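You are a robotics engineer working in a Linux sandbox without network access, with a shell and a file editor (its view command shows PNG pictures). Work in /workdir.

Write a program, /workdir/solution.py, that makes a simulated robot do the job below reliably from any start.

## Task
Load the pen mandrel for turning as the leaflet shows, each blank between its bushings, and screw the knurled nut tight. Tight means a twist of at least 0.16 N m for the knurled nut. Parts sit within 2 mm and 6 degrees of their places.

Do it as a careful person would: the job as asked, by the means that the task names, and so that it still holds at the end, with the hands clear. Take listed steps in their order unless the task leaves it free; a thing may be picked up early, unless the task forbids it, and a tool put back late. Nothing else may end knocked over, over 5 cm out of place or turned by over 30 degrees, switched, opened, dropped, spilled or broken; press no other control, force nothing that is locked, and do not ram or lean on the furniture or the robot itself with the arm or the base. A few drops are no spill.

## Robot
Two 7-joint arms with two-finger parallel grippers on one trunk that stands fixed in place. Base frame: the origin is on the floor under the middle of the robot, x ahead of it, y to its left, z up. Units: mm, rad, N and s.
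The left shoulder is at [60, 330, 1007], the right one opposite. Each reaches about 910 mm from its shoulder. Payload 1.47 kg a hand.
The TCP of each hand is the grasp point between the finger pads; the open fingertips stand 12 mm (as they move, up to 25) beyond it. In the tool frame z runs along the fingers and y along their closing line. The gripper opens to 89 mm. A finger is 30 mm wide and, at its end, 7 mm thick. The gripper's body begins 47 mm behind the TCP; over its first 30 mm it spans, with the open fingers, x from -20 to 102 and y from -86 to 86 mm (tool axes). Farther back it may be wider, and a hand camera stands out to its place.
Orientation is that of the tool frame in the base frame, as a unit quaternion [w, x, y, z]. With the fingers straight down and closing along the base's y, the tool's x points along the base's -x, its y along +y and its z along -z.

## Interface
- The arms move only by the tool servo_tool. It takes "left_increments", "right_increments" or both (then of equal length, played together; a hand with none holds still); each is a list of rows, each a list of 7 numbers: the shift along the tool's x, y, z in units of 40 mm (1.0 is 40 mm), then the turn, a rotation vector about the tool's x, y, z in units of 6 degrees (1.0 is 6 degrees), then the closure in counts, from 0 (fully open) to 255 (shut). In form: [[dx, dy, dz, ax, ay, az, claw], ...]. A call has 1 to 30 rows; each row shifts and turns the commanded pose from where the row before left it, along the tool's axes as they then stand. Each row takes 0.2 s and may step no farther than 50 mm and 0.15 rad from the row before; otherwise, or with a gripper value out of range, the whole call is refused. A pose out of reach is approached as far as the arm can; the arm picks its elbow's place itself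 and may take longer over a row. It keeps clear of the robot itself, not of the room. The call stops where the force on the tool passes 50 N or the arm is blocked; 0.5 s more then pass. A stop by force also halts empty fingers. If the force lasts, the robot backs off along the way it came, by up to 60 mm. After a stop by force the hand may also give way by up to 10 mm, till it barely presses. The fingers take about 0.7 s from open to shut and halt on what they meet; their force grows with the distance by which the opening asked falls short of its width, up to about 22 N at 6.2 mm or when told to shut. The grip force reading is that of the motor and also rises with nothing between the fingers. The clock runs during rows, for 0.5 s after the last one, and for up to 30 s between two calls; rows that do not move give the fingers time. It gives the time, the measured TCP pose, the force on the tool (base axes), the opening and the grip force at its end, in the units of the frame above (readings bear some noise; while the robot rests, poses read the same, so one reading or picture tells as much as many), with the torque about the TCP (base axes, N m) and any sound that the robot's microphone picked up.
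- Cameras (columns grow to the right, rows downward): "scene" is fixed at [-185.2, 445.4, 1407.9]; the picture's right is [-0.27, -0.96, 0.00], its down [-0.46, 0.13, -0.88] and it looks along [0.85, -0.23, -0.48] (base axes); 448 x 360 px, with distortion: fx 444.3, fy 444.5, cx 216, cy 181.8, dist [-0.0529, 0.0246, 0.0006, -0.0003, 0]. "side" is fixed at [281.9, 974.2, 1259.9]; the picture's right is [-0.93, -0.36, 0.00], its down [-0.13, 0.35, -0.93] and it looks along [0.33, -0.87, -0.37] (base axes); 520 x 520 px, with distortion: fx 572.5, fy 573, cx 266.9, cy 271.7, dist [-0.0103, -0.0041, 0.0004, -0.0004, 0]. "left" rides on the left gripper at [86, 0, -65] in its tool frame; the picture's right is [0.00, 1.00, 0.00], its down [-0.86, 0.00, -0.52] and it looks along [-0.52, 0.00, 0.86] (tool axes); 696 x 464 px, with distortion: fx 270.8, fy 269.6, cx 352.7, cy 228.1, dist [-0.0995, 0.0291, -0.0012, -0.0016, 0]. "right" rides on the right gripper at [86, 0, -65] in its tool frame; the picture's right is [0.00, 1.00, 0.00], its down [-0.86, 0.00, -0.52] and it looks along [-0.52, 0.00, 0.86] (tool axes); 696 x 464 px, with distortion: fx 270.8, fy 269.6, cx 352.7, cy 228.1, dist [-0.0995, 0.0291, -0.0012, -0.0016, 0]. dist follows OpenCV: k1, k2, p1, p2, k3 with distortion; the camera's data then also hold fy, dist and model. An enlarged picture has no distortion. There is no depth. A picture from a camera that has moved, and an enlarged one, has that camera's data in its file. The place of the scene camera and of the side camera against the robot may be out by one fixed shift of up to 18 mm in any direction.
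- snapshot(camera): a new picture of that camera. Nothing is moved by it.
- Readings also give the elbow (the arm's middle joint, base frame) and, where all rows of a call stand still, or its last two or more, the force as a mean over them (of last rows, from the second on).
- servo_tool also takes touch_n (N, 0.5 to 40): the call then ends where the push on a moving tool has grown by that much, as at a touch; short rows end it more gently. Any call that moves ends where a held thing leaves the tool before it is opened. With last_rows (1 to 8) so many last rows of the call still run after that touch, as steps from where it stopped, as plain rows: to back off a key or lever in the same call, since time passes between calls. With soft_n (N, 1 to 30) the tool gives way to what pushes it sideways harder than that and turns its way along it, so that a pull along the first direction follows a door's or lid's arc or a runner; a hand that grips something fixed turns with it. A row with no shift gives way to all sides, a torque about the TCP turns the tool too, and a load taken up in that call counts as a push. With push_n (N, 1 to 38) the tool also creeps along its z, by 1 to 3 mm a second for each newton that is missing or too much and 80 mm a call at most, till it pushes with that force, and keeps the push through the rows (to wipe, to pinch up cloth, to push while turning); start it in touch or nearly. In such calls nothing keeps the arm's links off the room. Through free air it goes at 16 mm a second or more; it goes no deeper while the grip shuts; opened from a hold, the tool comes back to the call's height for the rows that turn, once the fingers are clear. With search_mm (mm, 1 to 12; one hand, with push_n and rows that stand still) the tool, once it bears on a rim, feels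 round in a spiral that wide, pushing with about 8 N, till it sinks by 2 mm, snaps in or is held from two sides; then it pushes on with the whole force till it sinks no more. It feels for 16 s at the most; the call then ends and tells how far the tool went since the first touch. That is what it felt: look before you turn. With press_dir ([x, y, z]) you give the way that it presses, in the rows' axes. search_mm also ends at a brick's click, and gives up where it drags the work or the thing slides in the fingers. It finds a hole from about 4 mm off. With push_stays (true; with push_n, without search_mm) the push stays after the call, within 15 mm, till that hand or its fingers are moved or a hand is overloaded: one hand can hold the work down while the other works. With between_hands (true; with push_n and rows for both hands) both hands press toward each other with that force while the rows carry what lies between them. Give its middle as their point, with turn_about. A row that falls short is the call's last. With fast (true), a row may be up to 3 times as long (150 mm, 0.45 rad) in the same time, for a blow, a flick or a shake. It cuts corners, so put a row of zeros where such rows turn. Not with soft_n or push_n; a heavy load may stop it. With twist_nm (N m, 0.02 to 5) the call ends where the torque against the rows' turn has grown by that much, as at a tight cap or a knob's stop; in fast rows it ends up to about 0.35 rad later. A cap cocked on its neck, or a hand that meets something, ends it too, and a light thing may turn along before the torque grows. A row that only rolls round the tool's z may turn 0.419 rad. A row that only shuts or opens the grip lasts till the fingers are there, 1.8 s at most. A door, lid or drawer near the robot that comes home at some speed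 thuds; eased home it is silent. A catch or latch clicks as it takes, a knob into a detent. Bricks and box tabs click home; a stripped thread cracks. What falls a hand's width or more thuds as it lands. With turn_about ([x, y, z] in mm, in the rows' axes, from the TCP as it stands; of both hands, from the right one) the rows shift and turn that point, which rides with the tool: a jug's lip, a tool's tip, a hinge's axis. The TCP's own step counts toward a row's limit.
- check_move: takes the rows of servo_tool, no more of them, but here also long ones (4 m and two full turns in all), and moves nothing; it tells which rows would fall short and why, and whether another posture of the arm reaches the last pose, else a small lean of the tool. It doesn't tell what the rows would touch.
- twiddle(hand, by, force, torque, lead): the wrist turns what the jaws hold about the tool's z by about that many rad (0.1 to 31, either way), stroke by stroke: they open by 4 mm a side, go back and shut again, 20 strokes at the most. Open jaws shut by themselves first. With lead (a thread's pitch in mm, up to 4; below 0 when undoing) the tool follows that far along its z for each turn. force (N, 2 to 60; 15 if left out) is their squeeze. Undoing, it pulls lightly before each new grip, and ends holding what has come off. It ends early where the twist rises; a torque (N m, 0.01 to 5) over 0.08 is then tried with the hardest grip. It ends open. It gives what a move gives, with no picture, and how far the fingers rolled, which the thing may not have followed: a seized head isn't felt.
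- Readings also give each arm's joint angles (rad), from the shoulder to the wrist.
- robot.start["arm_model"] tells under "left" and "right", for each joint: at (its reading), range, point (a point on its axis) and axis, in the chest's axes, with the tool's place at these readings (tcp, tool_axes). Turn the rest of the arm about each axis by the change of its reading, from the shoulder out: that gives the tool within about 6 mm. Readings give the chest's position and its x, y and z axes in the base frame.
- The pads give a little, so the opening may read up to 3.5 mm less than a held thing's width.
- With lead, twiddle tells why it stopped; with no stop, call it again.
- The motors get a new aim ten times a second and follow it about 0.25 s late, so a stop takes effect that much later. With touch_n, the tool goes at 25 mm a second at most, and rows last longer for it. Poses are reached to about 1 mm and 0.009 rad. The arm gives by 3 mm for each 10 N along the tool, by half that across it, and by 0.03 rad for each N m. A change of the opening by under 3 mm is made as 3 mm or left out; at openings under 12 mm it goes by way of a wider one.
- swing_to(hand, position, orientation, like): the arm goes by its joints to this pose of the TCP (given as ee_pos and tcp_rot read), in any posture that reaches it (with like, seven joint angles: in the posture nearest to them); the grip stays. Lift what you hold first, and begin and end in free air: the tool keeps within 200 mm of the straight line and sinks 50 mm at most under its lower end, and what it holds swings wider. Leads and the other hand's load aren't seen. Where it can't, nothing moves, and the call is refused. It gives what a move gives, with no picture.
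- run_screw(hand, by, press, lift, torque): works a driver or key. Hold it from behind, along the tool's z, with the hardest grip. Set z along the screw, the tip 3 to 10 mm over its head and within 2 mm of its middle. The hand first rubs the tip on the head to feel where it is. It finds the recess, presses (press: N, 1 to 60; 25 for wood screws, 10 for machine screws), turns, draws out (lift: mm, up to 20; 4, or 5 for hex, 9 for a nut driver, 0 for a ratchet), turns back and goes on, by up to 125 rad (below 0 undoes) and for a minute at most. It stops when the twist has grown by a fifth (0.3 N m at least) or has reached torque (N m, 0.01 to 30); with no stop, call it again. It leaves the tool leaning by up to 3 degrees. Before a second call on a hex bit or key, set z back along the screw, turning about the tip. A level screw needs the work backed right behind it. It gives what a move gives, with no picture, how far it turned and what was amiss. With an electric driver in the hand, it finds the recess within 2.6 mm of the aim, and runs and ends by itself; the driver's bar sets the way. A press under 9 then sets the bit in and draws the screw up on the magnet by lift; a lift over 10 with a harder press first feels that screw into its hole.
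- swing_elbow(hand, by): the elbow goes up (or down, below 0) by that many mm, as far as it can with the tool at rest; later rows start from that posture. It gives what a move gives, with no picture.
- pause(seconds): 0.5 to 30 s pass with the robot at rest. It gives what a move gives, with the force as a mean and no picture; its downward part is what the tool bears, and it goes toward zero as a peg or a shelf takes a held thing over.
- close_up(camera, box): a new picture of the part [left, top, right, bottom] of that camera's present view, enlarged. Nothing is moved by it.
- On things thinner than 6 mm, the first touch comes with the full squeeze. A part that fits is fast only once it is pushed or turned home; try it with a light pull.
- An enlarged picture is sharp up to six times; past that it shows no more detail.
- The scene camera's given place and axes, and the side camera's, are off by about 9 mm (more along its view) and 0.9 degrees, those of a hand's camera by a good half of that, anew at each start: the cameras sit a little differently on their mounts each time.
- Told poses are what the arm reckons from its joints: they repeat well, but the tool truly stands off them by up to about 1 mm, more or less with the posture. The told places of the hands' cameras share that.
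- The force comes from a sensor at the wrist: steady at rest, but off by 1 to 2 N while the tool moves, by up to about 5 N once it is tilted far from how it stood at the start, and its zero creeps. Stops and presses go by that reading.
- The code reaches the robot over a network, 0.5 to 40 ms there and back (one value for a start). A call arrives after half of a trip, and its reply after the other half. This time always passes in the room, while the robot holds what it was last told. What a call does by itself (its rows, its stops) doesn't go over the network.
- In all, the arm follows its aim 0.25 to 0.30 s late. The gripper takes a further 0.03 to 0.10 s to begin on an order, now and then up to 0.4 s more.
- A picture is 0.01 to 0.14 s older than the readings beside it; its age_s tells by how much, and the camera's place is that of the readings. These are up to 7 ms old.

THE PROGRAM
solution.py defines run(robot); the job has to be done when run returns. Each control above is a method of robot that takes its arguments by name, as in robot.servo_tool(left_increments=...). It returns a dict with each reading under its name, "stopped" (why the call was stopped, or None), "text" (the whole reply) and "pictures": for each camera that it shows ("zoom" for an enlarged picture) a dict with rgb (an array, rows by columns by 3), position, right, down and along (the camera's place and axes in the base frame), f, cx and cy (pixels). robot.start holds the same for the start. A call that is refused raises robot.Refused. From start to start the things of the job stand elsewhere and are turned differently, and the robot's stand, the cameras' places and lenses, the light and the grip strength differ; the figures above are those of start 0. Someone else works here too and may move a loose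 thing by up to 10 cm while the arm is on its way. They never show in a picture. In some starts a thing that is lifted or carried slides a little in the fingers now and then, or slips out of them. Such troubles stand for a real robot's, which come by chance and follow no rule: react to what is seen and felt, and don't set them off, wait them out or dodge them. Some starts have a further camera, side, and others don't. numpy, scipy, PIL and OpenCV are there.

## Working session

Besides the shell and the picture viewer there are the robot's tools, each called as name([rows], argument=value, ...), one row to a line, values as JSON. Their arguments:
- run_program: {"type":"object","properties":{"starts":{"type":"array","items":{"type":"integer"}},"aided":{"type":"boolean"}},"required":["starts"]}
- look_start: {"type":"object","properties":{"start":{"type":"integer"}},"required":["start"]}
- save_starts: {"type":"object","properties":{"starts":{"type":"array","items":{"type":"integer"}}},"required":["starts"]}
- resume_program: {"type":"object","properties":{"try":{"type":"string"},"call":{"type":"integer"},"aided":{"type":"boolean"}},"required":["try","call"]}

Start 0 reads:
t: 0.0
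left_ee_pos: [380.8, 437.9, 1170.9]
left_tcp_rot: [0.002, 0.0, 1.0, -0.002]
left_ft_force: [0.0, 0.0, 0.0]
left_torque: [0.0, 0.0, 0.0]
left_opening: 88.8
left_finger_force: 0.0
left_joint angles: [-1.183, -0.524, 0.564, 1.838, 0.279, 1.751, 2.51]
left_elbow: [44.9, 218.9, 1282.9]
right_ee_pos: [319.5, 23.9, 1134.5]
right_tcp_rot: [-0.001, 0.0, 1.0, 0.0]
right_ft_force: [0.0, 0.0, 0.0]
right_torque: [0.0, 0.0, 0.0]
right_opening: 88.8
right_finger_force: 0.0
right_joint angles: [0.86, -0.108, 0.07, 1.679, 0.009, 1.571, -2.211]
right_elbow: [70.0, -311.8, 1304.0]
chest position: [0.0, -0.1, 1007.1]
chest axes: [[1.0, 0.0, 0.0], [0.0, 1.0, 0.0], [0.0, 0.0, 1.0]]
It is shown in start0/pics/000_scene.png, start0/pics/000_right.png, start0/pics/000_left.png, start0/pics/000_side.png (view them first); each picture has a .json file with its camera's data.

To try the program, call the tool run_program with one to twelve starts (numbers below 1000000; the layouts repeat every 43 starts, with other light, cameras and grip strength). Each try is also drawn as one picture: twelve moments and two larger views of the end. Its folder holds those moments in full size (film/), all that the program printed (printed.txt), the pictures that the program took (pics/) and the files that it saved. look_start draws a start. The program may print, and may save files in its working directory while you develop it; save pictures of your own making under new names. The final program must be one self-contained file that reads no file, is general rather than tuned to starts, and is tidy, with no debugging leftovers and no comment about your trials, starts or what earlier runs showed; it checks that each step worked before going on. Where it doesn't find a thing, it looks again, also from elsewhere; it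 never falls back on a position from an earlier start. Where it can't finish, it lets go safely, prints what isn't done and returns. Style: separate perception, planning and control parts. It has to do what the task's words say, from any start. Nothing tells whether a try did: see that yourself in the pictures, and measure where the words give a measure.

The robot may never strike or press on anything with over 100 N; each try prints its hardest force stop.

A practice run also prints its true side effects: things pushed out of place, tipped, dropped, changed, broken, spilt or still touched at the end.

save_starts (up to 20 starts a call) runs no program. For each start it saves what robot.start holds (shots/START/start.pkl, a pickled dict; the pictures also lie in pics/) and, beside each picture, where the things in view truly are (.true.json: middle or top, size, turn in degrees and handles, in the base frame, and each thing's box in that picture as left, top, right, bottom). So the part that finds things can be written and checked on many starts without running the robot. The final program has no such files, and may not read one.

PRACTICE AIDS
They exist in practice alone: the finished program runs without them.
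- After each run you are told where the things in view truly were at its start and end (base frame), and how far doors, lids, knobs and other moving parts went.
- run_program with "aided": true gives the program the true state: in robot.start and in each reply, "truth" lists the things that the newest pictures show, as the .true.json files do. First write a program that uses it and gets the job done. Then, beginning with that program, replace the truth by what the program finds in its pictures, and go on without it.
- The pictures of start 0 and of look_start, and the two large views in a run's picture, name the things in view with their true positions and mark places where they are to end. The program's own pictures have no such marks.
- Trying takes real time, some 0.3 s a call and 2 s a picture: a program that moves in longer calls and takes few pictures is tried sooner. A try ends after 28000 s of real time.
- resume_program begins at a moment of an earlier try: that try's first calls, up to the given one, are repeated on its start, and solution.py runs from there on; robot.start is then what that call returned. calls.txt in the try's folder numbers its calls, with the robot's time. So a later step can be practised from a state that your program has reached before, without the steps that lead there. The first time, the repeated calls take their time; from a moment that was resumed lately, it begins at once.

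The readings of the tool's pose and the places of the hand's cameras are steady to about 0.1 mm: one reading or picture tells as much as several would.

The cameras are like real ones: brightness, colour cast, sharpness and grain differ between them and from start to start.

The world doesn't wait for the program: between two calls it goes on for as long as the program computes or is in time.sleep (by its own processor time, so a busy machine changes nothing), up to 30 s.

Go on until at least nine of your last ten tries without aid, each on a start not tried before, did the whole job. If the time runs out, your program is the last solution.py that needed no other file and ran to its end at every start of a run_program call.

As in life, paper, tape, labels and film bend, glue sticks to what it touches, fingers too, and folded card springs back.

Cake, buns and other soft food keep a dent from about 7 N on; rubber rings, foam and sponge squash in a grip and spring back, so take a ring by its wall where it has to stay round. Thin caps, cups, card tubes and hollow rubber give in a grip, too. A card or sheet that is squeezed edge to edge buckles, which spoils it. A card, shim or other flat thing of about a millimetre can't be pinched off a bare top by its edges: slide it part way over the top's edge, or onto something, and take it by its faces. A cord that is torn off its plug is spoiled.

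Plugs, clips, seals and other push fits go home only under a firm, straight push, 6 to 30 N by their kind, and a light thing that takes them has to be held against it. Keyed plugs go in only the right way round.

```bash
cd /workdir; ls -laR . | head -50; cat start0/pics/*.json; nproc; free -g; python3 -V
```

```text
.:
total 16
drwxr-xr-x  4 agent agent 4096 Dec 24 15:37 .
drwxr-xr-x 22 root  root  4096 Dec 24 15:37 ..
drwxr-xr-x  2 agent agent 4096 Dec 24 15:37 pics
drwxr-xr-x  3 agent agent 4096 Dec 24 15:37 start0

./pics:
total 8
drwxr-xr-x 2 agent agent 4096 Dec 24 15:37 .
drwxr-xr-x 4 agent agent 4096 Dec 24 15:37 ..

./start0:
total 12
drwxr-xr-x 3 agent agent 4096 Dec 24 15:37 .
drwxr-xr-x 4 agent agent 4096 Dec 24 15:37 ..
drwxr-xr-x 2 agent agent 4096 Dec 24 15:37 pics

./start0/pics:
total 1452
drwxr-xr-x 2 agent agent   4096 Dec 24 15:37 .
drwxr-xr-x 3 agent agent   4096 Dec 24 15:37 ..
-rw-r--r-- 1 agent agent    270 Jan  1  1970 000_left.json
-rw-r--r-- 1 agent agent 480727 Jan  1  1970 000_left.png
-rw-r--r-- 1 agent agent    272 Jan  1  1970 000_right.json
-rw-r--r-- 1 agent agent 412914 Jan  1  1970 000_right.png
-rw-r--r-- 1 agent agent    276 Jan  1  1970 000_scene.json
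-rw-r--r-- 1 agent agent 239147 Jan  1  1970 000_scene.png
-rw-r--r-- 1 agent agent    277 Jan  1  1970 000_side.json
-rw-r--r-- 1 agent agent 321561 Jan  1  1970 000_side.png
{"position": [294.2, 437.8, 1234.3], "right": [0.0007, 1.0, -0.002], "down": [0.855, 0.0004, 0.5186], "along": [0.5186, -0.002, -0.855], "f": 270.8, "cx": 352.7, "cy": 228.1, "fy": 269.6, "dist": [-0.0995, 0.0291, -0.0012, -0.0016, 0], "model": "radial", "age_s": 0.019}{"position": [232.9, 24.3, 1199.5], "right": [0.0005, 1.0, 0.0019], "down": [0.8573, -0.0013, 0.5148], "along": [0.5148, 0.0014, -0.8573], "f": 270.8, "cx": 352.7, "cy": 228.1, "fy": 269.6, "dist": [-0.0995, 0.0291, -0.0012, -0.0016, 0], "model": "radial", "age_s": 0.046}{"position": [-185.2, 445.4, 1407.9], "right": [-0.2664, -0.9639, 0.0], "down": [-0.4618, 0.1276, -0.8777], "along": [0.846, -0.2338, -0.4791], "f": 444.3, "cx": 216.0, "cy": 181.8, "fy": 444.5, "dist": [-0.0529, 0.0246, 0.0006, -0.0003, 0], "model": "radial", "age_s": 0.021}{"position": [281.9, 974.2, 1259.9], "right": [-0.9331, -0.3595, 0.0], "down": [-0.1347, 0.3496, -0.9271], "along": [0.3333, -0.8652, -0.3747], "f": 572.5, "cx": 266.9, "cy": 271.7, "fy": 573.0, "dist": [-0.0103, -0.0041, 0.0004, -0.0004, 0], "model": "radial", "age_s": 0.027}2
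               total        used        free      shared  buff/cache   available
Mem:               3           0           3           0           0           3
Swap:              0           0           0
Python 3.13.15
```

View /workdir/start0/pics/000_scene.png

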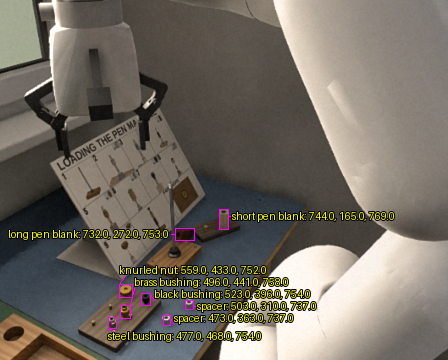

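View /workdir/start0/pics/000_right.png

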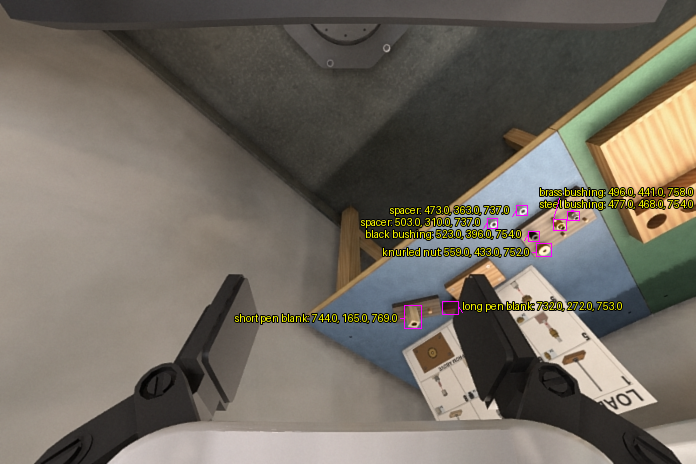

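View /workdir/start0/pics/000_left.png

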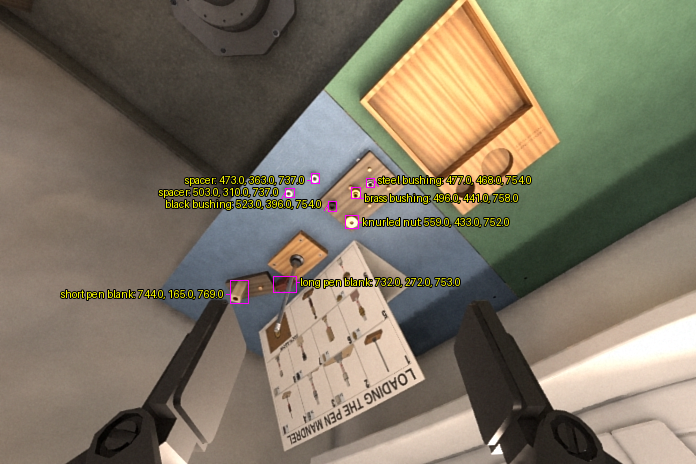

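View /workdir/start0/pics/000_side.png

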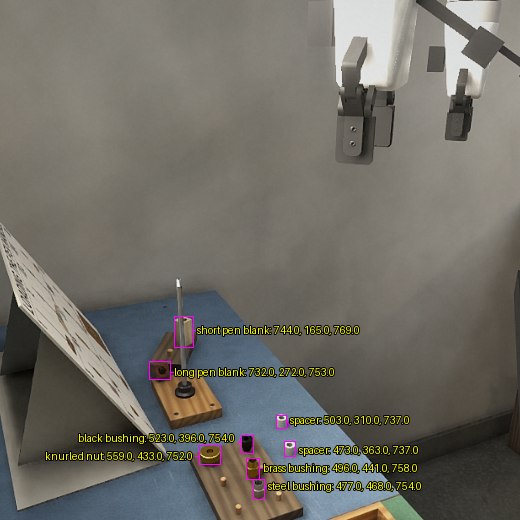

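save_starts(starts=[0,1,2,3,4,5,6,7,8,9,10,11,12,13,14,15,16,17,18,19])

```text
shots/0: start.pkl, pics/000_scene.true.json, pics/000_right.true.json, pics/000_left.true.json, pics/000_side.true.json
shots/1: start.pkl, pics/000_scene.true.json, pics/000_right.true.json, pics/000_left.true.json, pics/000_side.true.json
shots/2: start.pkl, pics/000_scene.true.json, pics/000_right.true.json, pics/000_left.true.json, pics/000_side.true.json
shots/3: start.pkl, pics/000_scene.true.json, pics/000_right.true.json, pics/000_left.true.json, pics/000_side.true.json
shots/4: start.pkl, pics/000_scene.true.json, pics/000_right.true.json, pics/000_left.true.json, pics/000_side.true.json
shots/5: start.pkl, pics/000_scene.true.json, pics/000_right.true.json, pics/000_left.true.json, pics/000_side.true.json
shots/6: start.pkl, pics/000_scene.true.json, pics/000_right.true.json, pics/000_left.true.json, pics/000_side.true.json
shots/7: start.pkl, pics/000_scene.true.json, pics/000_right.true.json, pics/000_left.true.json, pics/000_side.true.json
shots/8: start.pkl, pics/000_scene.true.json, pics/000_right.true.json, pics/000_left.true.json, pics/000_side.true.json
shots/9: start.pkl, pics/000_scene.true.json, pics/000_right.true.json, pics/000_left.true.json, pics/000_side.true.json
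shots/10: start.pkl, pics/000_scene.true.json, pics/000_right.true.json, pics/000_left.true.json, pics/000_side.true.json
shots/11: start.pkl, pics/000_scene.true.json, pics/000_right.true.json, pics/000_left.true.json, pics/000_side.true.json
shots/12: start.pkl, pics/000_scene.true.json, pics/000_right.true.json, pics/000_left.true.json, pics/000_side.true.json
shots/13: start.pkl, pics/000_scene.true.json, pics/000_right.true.json, pics/000_left.true.json, pics/000_side.true.json
shots/14: start.pkl, pics/000_scene.true.json, pics/000_right.true.json, pics/000_left.true.json, pics/000_side.true.json
shots/15: start.pkl, pics/000_scene.true.json, pics/000_right.true.json, pics/000_left.true.json, pics/000_side.true.json
shots/16: start.pkl, pics/000_scene.true.json, pics/000_right.true.json, pics/000_left.true.json, pics/000_side.true.json
shots/17: start.pkl, pics/000_scene.true.json, pics/000_right.true.json, pics/000_left.true.json, pics/000_side.true.json
shots/18: start.pkl, pics/000_scene.true.json, pics/000_right.true.json, pics/000_left.true.json, pics/000_side.true.json
shots/19: start.pkl, pics/000_scene.true.json, pics/000_right.true.json, pics/000_left.true.json, pics/000_side.true.json
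```

```bash
cd /workdir; ls shots/*/pics | head -40; cat shots/0/pics/000_left.true.json; echo; python3 -c "
import pickle
d=pickle.load(open('shots/0/start.pkl','rb'))
for k,v in d.items():
    if k=='pictures':
        for c,p in v.items(): print(c,{a:(b if a!='rgb' else b.shape) for a,b in p.items()})
    else: print(k,repr(v))
"
```

```text
shots/0/pics:
000_left.json
000_left.png
000_left.true.json
000_right.json
000_right.png
000_right.true.json
000_scene.json
000_scene.png
000_scene.true.json
000_side.json
000_side.png
000_side.true.json

shots/1/pics:
000_left.json
000_left.png
000_left.true.json
000_right.json
000_right.png
000_right.true.json
000_scene.json
000_scene.png
000_scene.true.json
000_side.json
000_side.png
000_side.true.json

shots/10/pics:
000_left.json
000_left.png
000_left.true.json
000_right.json
000_right.png
000_right.true.json
000_scene.json
000_scene.png
000_scene.true.json
000_side.json
000_side.png
{"time_s": 0.0, "things": [{"name": "spacer", "centre": [503.0, 310.0, 737.0], "size": [15.0, 14.0, 14.0], "yaw": 5.0, "tilt": 0, "foot_top_z": [730.0, 744.0], "box": [285, 188, 294, 197]}, {"name": "steel bushing", "centre": [477.0, 468.0, 754.0], "size": [14.0, 13.0, 19.0], "yaw": 27.0, "tilt": 0, "foot_top_z": [745.0, 764.0], "box": [366, 178, 374, 187]}, {"name": "long pen blank", "centre": [732.0, 272.0, 753.0], "size": [22.0, 22.0, 58.0], "yaw": 45.0, "tilt": 63, "foot_top_z": [730.0, 776.0], "box": [273, 276, 296, 292]}, {"name": "brass bushing", "centre": [496.0, 441.0, 758.0], "size": [17.0, 16.0, 26.0], "yaw": -68.0, "tilt": 0, "foot_top_z": [745.0, 771.0], "box": [351, 187, 360, 198]}, {"name": "short pen blank", "centre": [744.0, 165.0, 769.0], "size": [22.0, 22.0, 48.0], "yaw": -108.0, "tilt": 0, "foot_top_z": [745.0, 793.0], "box":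 [230, 280, 248, 303]}, {"name": "black bushing", "centre": [523.0, 396.0, 754.0], "size": [16.0, 15.0, 19.0], "yaw": -45.0, "tilt": 0, "foot_top_z": [745.0, 764.0], "box": [328, 201, 336, 211]}, {"name": "spacer", "centre": [473.0, 363.0, 737.0], "size": [15.0, 14.0, 14.0], "yaw": -66.0, "tilt": 180, "foot_top_z": [730.0, 744.0], "box": [311, 173, 319, 183]}, {"name": "knurled nut", "centre": [559.0, 433.0, 752.0], "size": [26.0, 26.0, 15.0], "yaw": -45.0, "tilt": 0, "foot_top_z": [745.0, 760.0], "box": [345, 215, 358, 228]}]}
stopped None
text 't: 0.0\nleft_ee_pos: [380.8, 437.9, 1170.9]\nleft_tcp_rot: [0.002, 0.0, 1.0, -0.002]\nleft_ft_force: [0.0, 0.0, 0.0]\nleft_torque: [0.0, 0.0, 0.0]\nleft_opening: 88.8\nleft_finger_force: 0.0\nleft_joint angles: [-1.183, -0.524, 0.564, 1.838, 0.279, 1.751, 2.51]\nleft_elbow: [44.9, 218.9, 1282.9]\nright_ee_pos: [319.5, 23.9, 1134.5]\nright_tcp_rot: [-0.001, 0.0, 1.0, 0.0]\nright_ft_force: [0.0, 0.0, 0.0]\nright_torque: [0.0, 0.0, 0.0]\nright_opening: 88.8\nright_finger_force: 0.0\nright_joint angles: [0.86, -0.108, 0.07, 1.679, 0.009, 1.571, -2.211]\nright_elbow: [70.0, -311.8, 1304.0]\nchest position: [0.0, -0.1, 1007.1]\nchest axes: [[1.0, 0.0, 0.0], [0.0, 1.0, 0.0], [0.0, 0.0, 1.0]]'
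t 0.0
left_ee_pos [380.8, 437.9, 1170.9]
left_tcp_rot [0.002, 0.0, 1.0, -0.002]
left_ft_force [0.0, 0.0, 0.0]
left_torque [0.0, 0.0, 0.0]
left_opening 88.8
left_finger_force 0.0
left_joint angles [-1.183, -0.524, 0.564, 1.838, 0.279, 1.751, 2.51]
left_elbow [44.9, 218.9, 1282.9]
right_ee_pos [319.5, 23.9, 1134.5]
right_tcp_rot [-0.001, 0.0, 1.0, 0.0]
right_ft_force [0.0, 0.0, 0.0]
right_torque [0.0, 0.0, 0.0]
right_opening 88.8
right_finger_force 0.0
right_joint angles [0.86, -0.108, 0.07, 1.679, 0.009, 1.571, -2.211]
right_elbow [70.0, -311.8, 1304.0]
chest position [0.0, -0.1, 1007.1]
chest axes [[1.0, 0.0, 0.0], [0.0, 1.0, 0.0], [0.0, 0.0, 1.0]]
scene {'position': array([-185.2,  445.4, 1407.9]), 'right': array([-0.2664, -0.9639,  0.    ]), 'down': array([-0.4618,  0.1276, -0.8777]), 'along': array([ 0.846 , -0.2338, -0.4791]), 'f': 444.3, 'cx': 216.0, 'cy': 181.8, 'fy': 444.5, 'dist': array([-0.0529,  0.0246,  0.0006, -0.0003,  0.    ]), 'model': 'radial', 'age_s': 0.021, 'rgb': (360, 448, 3)}
right {'position': array([ 232.9,   24.3, 1199.5]), 'right': array([5.0e-04, 1.0e+00, 1.9e-03]), 'down': array([ 0.8573, -0.0013,  0.5148]), 'along': array([ 0.5148,  0.0014, -0.8573]), 'f': 270.8, 'cx': 352.7, 'cy': 228.1, 'fy': 269.6, 'dist': array([-0.0995,  0.0291, -0.0012, -0.0016,  0.    ]), 'model': 'radial', 'age_s': 0.046, 'rgb': (464, 696, 3)}
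left {'position': array([ 294.2,  437.8, 1234.3]), 'right': array([ 7.e-04,  1.e+00, -2.e-03]), 'down': array([8.550e-01, 4.000e-04, 5.186e-01]), 'along': array([ 0.5186, -0.002 , -0.855 ]), 'f': 270.8, 'cx': 352.7, 'cy': 228.1, 'fy': 269.6, 'dist': array([-0.0995,  0.0291, -0.0012, -0.0016,  0.    ]), 'model': 'radial', 'age_s': 0.019, 'rgb': (464, 696, 3)}
side {'position': array([ 281.9,  974.2, 1259.9]), 'right': array([-0.9331, -0.3595,  0.    ]), 'down': array([-0.1347,  0.3496, -0.9271]), 'along': array([ 0.3333, -0.8652, -0.3747]), 'f': 572.5, 'cx': 266.9, 'cy': 271.7, 'fy': 573.0, 'dist': array([-0.0103, -0.0041,  0.0004, -0.0004,  0.    ]), 'model': 'radial', 'age_s': 0.027, 'rgb': (520, 520, 3)}
arm_model {'left': {'at': [-1.18368, -0.52325, 0.56392, 1.83748, 0.2796, 1.75057, 2.51013], 'range': [[-3.05433, 3.05433], [-2.02458, 2.05949], [-3.05433, 3.05433], [-0.05236, 3.15905], [-3.05433, 3.05433], [-1.65806, 3.10669], [-3.05433, 3.05433]], 'point': [[60.0, 330.0, 0.0], [60.0, 330.0, 0.0], [4.7, 194.4, 253.8], [45.2, 219.4, 276.0], [318.8, 393.6, 410.7], [318.8, 393.6, 410.7], [380.4, 438.1, 313.7]], 'axis': [[0.0, 0.0, -1.0], [-0.926, 0.3775, 0.0], [0.1886, 0.4627, -0.8662], [-0.6078, 0.7478, 0.2671], [-0.7938, -0.5812, -0.1791], [-0.5901, 0.8073, -0.0046], [-0.0029, 0.0036, 1.0]], 'slides': [False, False, False, False, False, False, False], 'tcp': [380.8, 437.6, 163.9], 'tool_axes': [[-1.0, 0.0004, -0.0029], [0.0004, 1.0, -0.0036], [0.0029, -0.0036, -1.0]]}, 'right': {'at': [0.86062, -0.10838, 0.07051, 1.67953, 0.00873, 1.5708, -2.21081], 'range': [[-3.05433, 3.05433], [-2.02458, 2.05949], [-3.05433, 3.05433], [-0.05236, 3.15905], [-3.05433, 3.05433], [-1.65806, 3.10669], [-3.05433, 3.05433]], 'point': [[60.0, -330.0, 0.0], [60.0, -330.0, 0.0], [39.3, -354.0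, 291.3], [70.5, -312.1, 296.9], [274.6, -37.0, 374.3], [274.6, -37.0, 374.3], [319.8, 23.9, 277.2]], 'axis': [[0.0, 0.0, 1.0], [-0.7583, 0.6519, 0.0], [-0.0705, -0.082, 0.9941], [-0.8021, 0.5972, -0.0076], [0.5972, 0.8021, -0.0005], [-0.8021, 0.5972, 0.0012], [-0.0013, 0.0003, -1.0]], 'slides': [False, False, False, False, False, False, False], 'tcp': [319.7, 24.0, 127.4], 'tool_axes': [[-1.0, 0.0, 0.0013], [0.0, 1.0, 0.0003], [-0.0013, 0.0003, -1.0]]}}
```

save_starts(starts=[20,21,22,23,24,25,26,27,28,29,30,31,32,33,34,35,36,37,38,39])

```text
shots/20: start.pkl, pics/000_scene.true.json, pics/000_right.true.json, pics/000_left.true.json, pics/000_side.true.json
shots/21: start.pkl, pics/000_scene.true.json, pics/000_right.true.json, pics/000_left.true.json, pics/000_side.true.json
shots/22: start.pkl, pics/000_scene.true.json, pics/000_right.true.json, pics/000_left.true.json, pics/000_side.true.json
shots/23: start.pkl, pics/000_scene.true.json, pics/000_right.true.json, pics/000_left.true.json, pics/000_side.true.json
shots/24: start.pkl, pics/000_scene.true.json, pics/000_right.true.json, pics/000_left.true.json, pics/000_side.true.json
shots/25: start.pkl, pics/000_scene.true.json, pics/000_right.true.json, pics/000_left.true.json, pics/000_side.true.json
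shots/26: start.pkl, pics/000_scene.true.json, pics/000_right.true.json, pics/000_left.true.json, pics/000_side.true.json
shots/27: start.pkl, pics/000_scene.true.json, pics/000_right.true.json, pics/000_left.true.json, pics/000_side.true.json
shots/28: start.pkl, pics/000_scene.true.json, pics/000_right.true.json, pics/000_left.true.json, pics/000_side.true.json
shots/29: start.pkl, pics/000_scene.true.json, pics/000_right.true.json, pics/000_left.true.json, pics/000_side.true.json
shots/30: start.pkl, pics/000_scene.true.json, pics/000_right.true.json, pics/000_left.true.json, pics/000_side.true.json
shots/31: start.pkl, pics/000_scene.true.json, pics/000_right.true.json, pics/000_left.true.json, pics/000_side.true.json
shots/32: start.pkl, pics/000_scene.true.json, pics/000_right.true.json, pics/000_left.true.json, pics/000_side.true.json
shots/33: start.pkl, pics/000_scene.true.json, pics/000_right.true.json, pics/000_left.true.json, pics/000_side.true.json
shots/34: start.pkl, pics/000_scene.true.json, pics/000_right.true.json, pics/000_left.true.json, pics/000_side.true.json
shots/35: start.pkl, pics/000_scene.true.json, pics/000_right.true.json, pics/000_left.true.json, pics/000_side.true.json
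shots/36: start.pkl, pics/000_scene.true.json, pics/000_right.true.json, pics/000_left.true.json, pics/000_side.true.json
shots/37: start.pkl, pics/000_scene.true.json, pics/000_right.true.json, pics/000_left.true.json, pics/000_side.true.json
shots/38: start.pkl, pics/000_scene.true.json, pics/000_right.true.json, pics/000_left.true.json, pics/000_side.true.json
shots/39: start.pkl, pics/000_scene.true.json, pics/000_right.true.json, pics/000_left.true.json, pics/000_side.true.json
```

save_starts(starts=[40,41,42,43,44,45,86,87])

```text
shots/40: start.pkl, pics/000_scene.true.json, pics/000_right.true.json, pics/000_left.true.json, pics/000_side.true.json
shots/41: start.pkl, pics/000_scene.true.json, pics/000_right.true.json, pics/000_left.true.json, pics/000_side.true.json
shots/42: start.pkl, pics/000_scene.true.json, pics/000_right.true.json, pics/000_left.true.json, pics/000_side.true.json
shots/43: start.pkl, pics/000_scene.true.json, pics/000_right.true.json, pics/000_left.true.json, pics/000_side.true.json
shots/44: start.pkl, pics/000_scene.true.json, pics/000_right.true.json, pics/000_left.true.json, pics/000_side.true.json
shots/45: start.pkl, pics/000_scene.true.json, pics/000_right.true.json, pics/000_left.true.json, pics/000_side.true.json
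shots/86: start.pkl, pics/000_scene.true.json, pics/000_right.true.json, pics/000_left.true.json, pics/000_side.true.json
shots/87: start.pkl, pics/000_scene.true.json, pics/000_right.true.json, pics/000_left.true.json, pics/000_side.true.json
```

```bash
cd /workdir; cat > summ.py <<'E'
import pickle,json,glob,sys
for s in map(int,sys.argv[1:]):
    d=pickle.load(open(f'shots/{s}/start.pkl','rb'))
    th={}
    for f in glob.glob(f'shots/{s}/pics/*.true.json'):
        for t in json.load(open(f))['things']:
            th[(t['name'],tuple(t['centre']))]=t
    print('==',s,list(d['pictures']),d['left_ee_pos'],d['right_ee_pos'],d['chest position'])
    for k,t in sorted(th.items()): print('   ',t['name'],[int(x) for x in t['centre']],[int(x) for x in t['size']],t['yaw'],t['tilt'],t['foot_top_z'], t.get('handles',''))
E
python3 summ.py 0 1 2 3 4 5 6 7 8 43 44
```

```text
== 0 ['scene', 'right', 'left', 'side'] [380.8, 437.9, 1170.9] [319.5, 23.9, 1134.5] [0.0, -0.1, 1007.1]
    black bushing [523, 396, 754] [16, 15, 19] -45.0 0 [745.0, 764.0] 
    brass bushing [496, 441, 758] [17, 16, 26] -68.0 0 [745.0, 771.0] 
    knurled nut [559, 433, 752] [26, 26, 15] -45.0 0 [745.0, 760.0] 
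    long pen blank [732, 272, 753] [22, 22, 58] 45.0 63 [730.0, 776.0] 
    short pen blank [744, 165, 769] [22, 22, 48] -108.0 0 [745.0, 793.0] 
    spacer [473, 363, 737] [15, 14, 14] -66.0 180 [730.0, 744.0] 
    spacer [503, 310, 737] [15, 14, 14] 5.0 0 [730.0, 744.0] 
    steel bushing [477, 468, 754] [14, 13, 19] 27.0 0 [745.0, 764.0] 
== 1 ['scene', 'right', 'left', 'side'] [390.7, -27.9, 1132.2] [401.6, -465.9, 1208.0] [-0.1, 0.0, 1006.9]
    black bushing [592, -221, 738] [16, 15, 19] 14.0 90 [730.0, 745.0] 
    brass bushing [580, -120, 758] [17, 16, 26] -77.0 0 [745.0, 771.0] 
    knurled nut [649, -172, 752] [26, 26, 15] 94.0 0 [745.0, 760.0] 
    long pen blank [783, -382, 774] [22, 22, 58] -129.0 0 [745.0, 803.0] 
    short pen blank [751, -455, 769] [22, 22, 48] -116.0 0 [745.0, 793.0] 
    spacer [578, -369, 737] [15, 14, 14] 137.0 0 [730.0, 744.0] 
    spacer [649, -134, 752] [15, 14, 14] 5.0 0 [745.0, 759.0] 
    steel bushing [569, -71, 754] [14, 13, 19] -77.0 0 [745.0, 764.0] 
== 2 ['scene', 'right', 'left', 'side'] [320.1, 8.1, 1203.3] [284.8, -268.6, 1192.5] [0.0, -0.0, 1007.2]
    black bushing [663, -93, 754] [16, 15, 19] -75.0 0 [745.0, 764.0] 
    brass bushing [652, -51, 758] [17, 16, 26] -94.0 0 [745.0, 771.0] 
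    knurled nut [700, -105, 752] [26, 26, 15] -94.0 0 [745.0, 760.0] 
    long pen blank [682, -376, 774] [22, 22, 58] -96.0 0 [745.0, 803.0] 
    short pen blank [686, -431, 769] [22, 22, 48] -65.0 0 [745.0, 793.0] 
    spacer [543, -113, 737] [15, 14, 14] -79.0 0 [730.0, 744.0] 
    spacer [736, -42, 737] [15, 14, 14] 91.0 0 [730.0, 744.0] 
    steel bushing [656, -1, 754] [14, 13, 19] -94.0 0 [745.0, 764.0] 
== 3 ['scene', 'right', 'left', 'side'] [372.1, 365.4, 1186.5] [318.3, -35.3, 1146.8] [0.1, -0.0, 1006.9]
    black bushing [546, 337, 754] [16, 15, 19] -46.0 0 [745.0, 764.0] 
    brass bushing [511, 373, 758] [17, 16, 26] -46.0 0 [745.0, 771.0] 
    knurled nut [583, 373, 752] [26, 26, 15] -46.0 0 [745.0, 760.0] 
    long pen blank [717, 183, 741] [22, 22, 58] 101.0 90 [730.0, 752.0] 
    short pen blank [835, 130, 769] [22, 22, 48] -24.0 0 [745.0, 793.0] 
    spacer [435, 343, 737] [15, 14, 14] 11.0 0 [730.0, 744.0] 
    spacer [610, 273, 737] [15, 14, 14] -10.0 0 [730.0, 744.0] 
    steel bushing [476, 409, 754] [14, 13, 19] -46.0 0 [745.0, 764.0] 
== 4 ['scene', 'right', 'left', 'side'] [385.4, 69.4, 1156.4] [303.4, -248.3, 1187.0] [-0.1, 0.0, 1007.0]
    black bushing [711, -89, 754] [16, 15, 19] -73.0 0 [745.0, 764.0] 
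    brass bushing [697, -41, 758] [17, 16, 26] -73.0 0 [745.0, 771.0] 
    knurled nut [761, -74, 752] [26, 26, 15] -73.0 0 [745.0, 760.0] 
    long pen blank [612, -212, 774] [22, 22, 58] 57.0 0 [745.0, 803.0] 
    short pen blank [585, -309, 769] [22, 22, 48] -38.0 0 [745.0, 793.0] 
    spacer [568, 44, 737] [15, 14, 14] 13.0 0 [730.0, 744.0] 
    spacer [669, 75, 737] [15, 14, 14] 120.0 180 [730.0, 744.0] 
    steel bushing [683, 7, 754] [14, 13, 19] -73.0 0 [745.0, 764.0] 
== 5 ['scene', 'right', 'left', 'side'] [330.8, 324.0, 1171.2] [320.9, 12.2, 1180.4] [0.1, 0.1, 1007.0]
    black bushing [563, 399, 754] [16, 15, 19] -15.0 0 [745.0, 764.0] 
    brass bushing [493, 427, 758] [17, 16, 26] 12.0 0 [745.0, 771.0] 
    knurled nut [577, 449, 752] [26, 26, 15] -15.0 0 [745.0, 760.0] 
    long pen blank [702, 172, 774] [22, 22, 58] -56.0 0 [745.0, 803.0] 
    short pen blank [736, 122, 769] [22, 22, 48] -56.0 0 [745.0, 793.0] 
    spacer [426, 405, 737] [15, 14, 14] -48.0 0 [730.0, 744.0] 
    spacer [740, 327, 737] [15, 14, 14] 74.0 0 [730.0, 744.0] 
    steel bushing [467, 425, 754] [14, 13, 19] -15.0 0 [745.0, 764.0] 
== 6 ['scene', 'right', 'left', 'side'] [388.8, 47.9, 1101.4] [322.3, -222.5, 1163.0] [0.2, 0.1, 1007.1]
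    black bushing [646, -149, 754] [16, 15, 19] -69.0 0 [745.0, 764.0] 
    brass bushing [645, -96, 758] [17, 16, 26] 60.0 0 [745.0, 771.0] 
    knurled nut [695, -130, 752] [26, 26, 15] -69.0 0 [745.0, 760.0] 
    long pen blank [675, -332, 759] [22, 22, 58] -148.0 0 [730.0, 788.0] 
    short pen blank [569, -391, 769] [22, 22, 48] -125.0 0 [745.0, 793.0] 
    spacer [649, 49, 737] [15, 14, 14] -55.0 0 [730.0, 744.0] 
    spacer [792, -103, 737] [15, 14, 14] -49.0 0 [730.0, 744.0] 
    steel bushing [610, -56, 754] [14, 13, 19] -69.0 0 [745.0, 764.0] 
== 7 ['scene', 'right', 'left', 'side'] [343.5, 351.3, 1128.3] [318.4, -32.1, 1154.6] [-0.1, 0.0, 1006.9]
    black bushing [545, 358, 754] [16, 15, 19] -47.0 0 [745.0, 764.0] 
    brass bushing [521, 410, 758] [17, 16, 26] 168.0 0 [745.0, 771.0] 
    bushing board [530, 412, 743] [146, 96, 26] -47.0 0 [730.0, 756.0] 
    knurled nut [583, 394, 752] [26, 26, 15] -47.0 0 [745.0, 760.0] 
    long pen blank [758, 208, 774] [22, 22, 58] 23.0 0 [745.0, 803.0] 
    short pen blank [782, 131, 769] [22, 22, 48] 36.0 0 [745.0, 793.0] 
    spacer [641, 408, 737] [15, 14, 14] -100.0 0 [730.0, 744.0] 
    spacer [643, 175, 737] [15, 14, 14] -171.0 0 [730.0, 744.0] 
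    steel bushing [477, 431, 754] [14, 13, 19] -47.0 0 [745.0, 764.0] 
== 8 ['scene', 'right', 'left', 'side'] [354.5, 297.7, 1124.5] [318.6, -34.4, 1224.7] [-0.0, -0.1, 1006.9]
    black bushing [559, 330, 739] [16, 15, 19] 73.0 0 [730.0, 749.0] 
    brass bushing [497, 432, 758] [17, 16, 26] -57.0 0 [745.0, 771.0] 
    bushing board [519, 446, 743] [146, 96, 26] -57.0 0 [730.0, 756.0] 
    knurled nut [588, 412, 752] [26, 26, 15] 121.0 0 [745.0, 760.0] 
    long pen blank [723, 143, 774] [22, 22, 58] -83.0 0 [745.0, 803.0] 
    short pen blank [731, 83, 769] [22, 22, 48] -83.0 0 [745.0, 793.0] 
    spacer [658, 407, 737] [15, 14, 14] -42.0 90 [727.0, 747.0] 
    spacer [674, 419, 737] [15, 14, 14] 125.0 0 [730.0, 744.0] 
    steel bushing [470, 474, 754] [14, 13, 19] -57.0 0 [745.0, 764.0] 
== 43 ['scene', 'right', 'left', 'side'] [396.7, 512.7, 1125.8] [320.2, -14.9, 1208.8] [0.0, -0.0, 1007.0]
    black bushing [523, 396, 754] [16, 15, 19] -45.0 0 [745.0, 764.0] 
    brass bushing [496, 441, 758] [17, 16, 26] -68.0 0 [745.0, 771.0] 
    bushing board [505, 450, 743] [146, 96, 26] -45.0 0 [730.0, 756.0] 
    kit tray [363, 624, 748] [210, 290, 36] -45.0 0 [730.0, 766.0] 
    knurled nut [559, 433, 752] [26, 26, 15] -45.0 0 [745.0, 760.0] 
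    long pen blank [732, 272, 753] [22, 22, 58] 45.0 63 [730.0, 776.0] 
    short pen blank [744, 165, 769] [22, 22, 48] -108.0 0 [745.0, 793.0] 
    spacer [473, 363, 737] [15, 14, 14] -66.0 180 [730.0, 744.0] 
    spacer [503, 310, 737] [15, 14, 14] 5.0 0 [730.0, 744.0] 
    steel bushing [477, 468, 754] [14, 13, 19] 27.0 0 [745.0, 764.0] 
== 44 ['scene', 'right', 'left', 'side'] [319.6, -16.3, 1224.1] [433.0, -437.5, 1131.6] [-0.0, 0.0, 1006.8]
    black bushing [592, -221, 738] [16, 15, 19] 14.0 90 [730.0, 745.0] 
    brass bushing [580, -120, 758] [17, 16, 26] -77.0 0 [745.0, 771.0] 
    knurled nut [649, -172, 752] [26, 26, 15] 94.0 0 [745.0, 760.0] 
    long pen blank [783, -382, 774] [22, 22, 58] -129.0 0 [745.0, 803.0] 
    short pen blank [751, -455, 769] [22, 22, 48] -116.0 0 [745.0, 793.0] 
    spacer [578, -369, 737] [15, 14, 14] 137.0 0 [730.0, 744.0] 
    spacer [649, -134, 752] [15, 14, 14] 5.0 0 [745.0, 759.0] 
    steel bushing [569, -71, 754] [14, 13, 19] -77.0 0 [745.0, 764.0] 
```

```bash
cd /workdir; python3 - <<'E'
import pickle,json,glob,sys
for s in range(43):
    d=pickle.load(open(f'shots/{s}/start.pkl','rb'))
    th={}
    for f in glob.glob(f'shots/{s}/pics/*.true.json'):
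        for t in json.load(open(f))['things']:
            th[(t['name'],tuple(t['centre']))]=t
    out=[]
    for k,t in sorted(th.items()):
        nm=''.join(w[:2] for w in t['name'].split())
        c=t['centre']
        out.append(f"{nm}({int(c[0])},{int(c[1])},{int(c[2])}"+(f" T{t['tilt']}" if t['tilt'] else '')+")")
    print(s,len(d['pictures']),' '.join(out))
E
```

```text
0 4 blbu(523,396,754) brbu(496,441,758) knnu(559,433,752) lopebl(732,272,753 T63) shpebl(744,165,769) sp(473,363,737 T180) sp(503,310,737) stbu(477,468,754)
1 4 blbu(592,-221,738 T90) brbu(580,-120,758) knnu(649,-172,752) lopebl(783,-382,774) shpebl(751,-455,769) sp(578,-369,737) sp(649,-134,752) stbu(569,-71,754)
2 4 blbu(663,-93,754) brbu(652,-51,758) knnu(700,-105,752) lopebl(682,-376,774) shpebl(686,-431,769) sp(543,-113,737) sp(736,-42,737) stbu(656,-1,754)
3 4 blbu(546,337,754) brbu(511,373,758) knnu(583,373,752) lopebl(717,183,741 T90) shpebl(835,130,769) sp(435,343,737) sp(610,273,737) stbu(476,409,754)
4 4 blbu(711,-89,754) brbu(697,-41,758) knnu(761,-74,752) lopebl(612,-212,774) shpebl(585,-309,769) sp(568,44,737) sp(669,75,737 T180) stbu(683,7,754)
5 4 blbu(563,399,754) brbu(493,427,758) knnu(577,449,752) lopebl(702,172,774) shpebl(736,122,769) sp(426,405,737) sp(740,327,737) stbu(467,425,754)
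6 4 blbu(646,-149,754) brbu(645,-96,758) knnu(695,-130,752) lopebl(675,-332,759) shpebl(569,-391,769) sp(649,49,737) sp(792,-103,737) stbu(610,-56,754)
7 4 blbu(545,358,754) brbu(521,410,758) bubo(530,412,743) knnu(583,394,752) lopebl(758,208,774) shpebl(782,131,769) sp(641,408,737) sp(643,175,737) stbu(477,431,754)
8 4 blbu(559,330,739) brbu(497,432,758) bubo(519,446,743) knnu(588,412,752) lopebl(723,143,774) shpebl(731,83,769) sp(658,407,737 T90) sp(674,419,737) stbu(470,474,754)
9 4 blbu(580,-77,754) brbu(605,-46,758) knnu(639,-116,752) lopebl(639,-380,774) shpebl(646,-421,769) sp(599,-261,737) sp(728,-128,737) stbu(616,16,754)
10 4 blbu(570,336,754) brbu(530,366,758) knnu(601,378,752) lopebl(754,230,774) shpebl(756,191,769) sp(608,281,737) sp(758,328,737) stbu(489,395,754)
11 4 blbu(532,390,754) brbu(494,423,758) knnu(566,430,752) lopebl(719,212,741 T90) shpebl(713,85,769) sp(590,334,737) sp(635,451,737) stbu(471,463,754)
12 4 blbu(518,321,754) brbu(480,353,758) knnu(552,361,752) lopebl(618,196,741 T90) shpebl(738,146,769) sp(501,521,737) sp(787,244,737) stbu(442,385,754)
13 4 blbu(501,342,754) brbu(493,397,758) knnu(547,367,752) lopebl(698,139,774) shpebl(767,110,769) sp(657,408,737) sp(709,354,737) stbu(452,429,754)
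14 4 blbu(548,349,754) brbu(519,391,758) bubo(541,405,743) kitr(363,624,748) knnu(590,379,752) lopebl(709,228,759) shpebl(891,173,769) sp(462,317,737) sp(678,384,737) stbu(491,432,754)
15 4 blbu(617,412,754) brbu(576,441,758) kitr(363,624,748) knnu(647,454,752) lopebl(760,167,774) shpebl(834,171,769) sp(409,411,737) sp(477,502,737) stbu(535,470,754)
16 4 blbu(587,-80,754) brbu(589,-50,758) knnu(637,-96,752) lopebl(608,-382,774) shpebl(624,-440,769) sp(556,-258,737) sp(561,-204,737) stbu(617,15,754)
17 4 blbu(566,364,754) brbu(541,407,758) knnu(611,389,752) lopebl(744,153,774) shpebl(822,140,769) sp(417,392,737) sp(754,295,737) stbu(516,450,754)
18 4 blbu(620,373,739) brbu(558,427,758) knnu(656,424,752) lopebl(690,151,774) shpebl(735,146,769) sp(486,287,737) sp(638,264,737) stbu(526,465,754)
19 4 blbu(621,-49,754) brbu(637,-2,758) knnu(671,-65,752) lopebl(630,-363,774) shpebl(618,-422,769) sp(555,54,737) sp(563,-255,737) stbu(653,46,754)
20 4 blbu(641,-116,754) brbu(626,-69,758) knnu(706,-111,752) lopebl(637,-376,759) shpebl(606,-474,769) sp(549,-256,737) sp(557,-191,737) stbu(610,-21,754)
21 4 blbu(514,380,754) brbu(481,418,758) knnu(553,415,752) lopebl(699,223,759) shpebl(741,59,769) sp(442,360,737) sp(516,335,737) stbu(448,456,754)
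22 4 blbu(563,-171,754) brbu(558,-121,758) knnu(615,-165,752) lopebl(717,-386,774) shpebl(677,-430,769) sp(720,28,737) sp(767,-330,737) stbu(554,-85,754)
23 4 blbu(549,316,754) brbu(497,353,758) bubo(513,360,743) knnu(569,364,752) lopebl(703,235,759) shpebl(787,123,769) sp(409,429,737) sp(617,279,737) stbu(459,370,754)
24 4 blbu(551,343,754) brbu(524,361,758) bubo(531,396,743) knnu(585,383,752) lopebl(760,174,774) shpebl(800,129,769) sp(662,379,737) sp(700,129,737) stbu(500,386,754)
25 4 blbu(575,-133,754) brbu(566,-81,758) knnu(626,-142,752) lopebl(689,-427,774) shpebl(663,-497,769) sp(612,-302,737) sp(754,-26,737) stbu(592,-34,754)
26 4 blbu(609,384,754) brbu(571,417,758) knnu(643,423,752) lopebl(650,204,774) shpebl(694,163,769) sp(431,373,737) sp(582,362,737) stbu(535,460,754)
27 4 blbu(530,397,754) brbu(501,437,758) knnu(588,417,752) lopebl(717,250,759) shpebl(750,137,769) sp(474,313,737) sp(627,168,737) stbu(471,478,754)
28 4 blbu(615,-111,754) brbu(586,-70,758) bubo(607,-56,743) knnu(657,-82,752) lopebl(588,-304,774) shpebl(602,-362,769) sp(735,-372,737) sp(742,-274,737) stbu(558,-29,754)
29 4 blbu(563,-98,754) brbu(580,-67,758) knnu(631,-118,752) lopebl(643,-372,774) shpebl(662,-409,769) sp(607,-257,737) sp(669,-168,737) stbu(581,-17,754)
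30 4 blbu(511,370,754) brbu(487,414,758) knnu(557,395,752) lopebl(716,233,759) shpebl(782,125,769) sp(564,513,737) sp(768,277,737) stbu(451,459,754)
31 4 blbu(508,362,754) brbu(486,391,758) bubo(505,409,743) kitr(363,624,748) knnu(558,391,752) lopebl(709,245,759) shpebl(725,119,769) sp(474,532,737) sp(526,559,737) stbu(451,427,754)
32 4 blbu(649,-94,754) brbu(659,-34,758) knnu(701,-94,752) lopebl(714,-348,774) shpebl(703,-399,769) sp(569,29,737) sp(598,-132,737) stbu(649,6,754)
33 4 blbu(542,349,754) brbu(507,401,758) knnu(579,402,752) lopebl(653,170,774) shpebl(677,115,769) sp(417,437,737) sp(540,289,737) stbu(472,436,754)
34 4 blbu(522,338,754) brbu(501,383,758) knnu(569,360,752) lopebl(739,132,774) shpebl(749,75,769) sp(479,506,737) sp(655,223,737) stbu(496,432,754)
35 4 blbu(545,348,754) brbu(509,382,758) knnu(581,386,752) lopebl(642,190,774) shpebl(687,151,769) sp(488,288,737) sp(687,234,737) stbu(489,415,754)
36 4 blbu(522,344,754) brbu(497,404,758) knnu(566,371,752) lopebl(691,235,759) shpebl(846,141,769) sp(373,429,737) sp(713,361,737) stbu(469,429,754)
37 4 blbu(628,-149,754) brbu(598,-108,758) knnu(670,-118,752) lopebl(584,-215,741 T90) shpebl(579,-336,769) sp(709,25,737) sp(768,-227,737) stbu(569,-68,754)
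38 4 blbu(667,-136,754) brbu(664,-86,758) knnu(719,-133,752) lopebl(751,-278,741 T90) shpebl(701,-407,769) sp(596,-71,737) sp(611,-228,737) stbu(656,-18,754)
39 4 blbu(525,257,754) brbu(471,281,758) kitr(363,624,748) knnu(576,296,752) lopebl(663,147,774) shpebl(687,111,769) sp(413,369,737) sp(434,400,737) stbu(450,324,754)
40 4 blbu(691,-161,754) brbu(712,-111,758) knnu(761,-172,752) lopebl(633,-386,774) shpebl(591,-461,769) sp(550,-63,737) sp(587,-110,737) stbu(713,-68,754)
41 4 blbu(602,-79,754) brbu(578,-54,758) knnu(645,-79,752) lopebl(651,-295,759) shpebl(643,-428,769) sp(742,-199,737) sp(760,9,737) stbu(558,-8,754)
42 4 blbu(550,-147,754) brbu(552,-85,758) knnu(585,-152,752) lopebl(581,-264,774) shpebl(603,-320,769) sp(725,-165,737) sp(759,-165,737) stbu(579,-51,754)
```

```bash
cd /workdir; mkdir -p v; cat > mont.py <<'E'
import sys,cv2,numpy as np
out=sys.argv[1]; cols=int(sys.argv[2]); w=int(sys.argv[3])
ims=[]
for f in sys.argv[4:]:
    im=cv2.imread(f)
    if im is None: continue
    h=int(im.shape[0]*w/im.shape[1])
    im=cv2.resize(im,(w,h),interpolation=cv2.INTER_AREA if w<im.shape[1] else cv2.INTER_CUBIC)
    cv2.putText(im,f[-28:],(3,12),cv2.FONT_HERSHEY_SIMPLEX,0.4,(0,255,255),1)
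    ims.append(im)
H=max(i.shape[0] for i in ims)
ims=[np.pad(i,((0,H-i.shape[0]),(0,0),(0,0))) for i in ims]
while len(ims)%cols: ims.append(np.zeros_like(ims[0]))
cv2.imwrite(out,np.vstack([np.hstack(ims[i:i+cols]) for i in range(0,len(ims),cols)]))
E
python3 mont.py v/a.png 4 448 $(for s in 1 2 3 4 5 6 7 8 9 10 11 12; do echo shots/$s/pics/000_scene.png; done)
python3 mont.py v/b.png 4 448 $(for s in 1 2 3 4 5 6 7 8 9 10 11 12; do echo shots/$s/pics/000_side.png; done)
```

```text
(no output)
```

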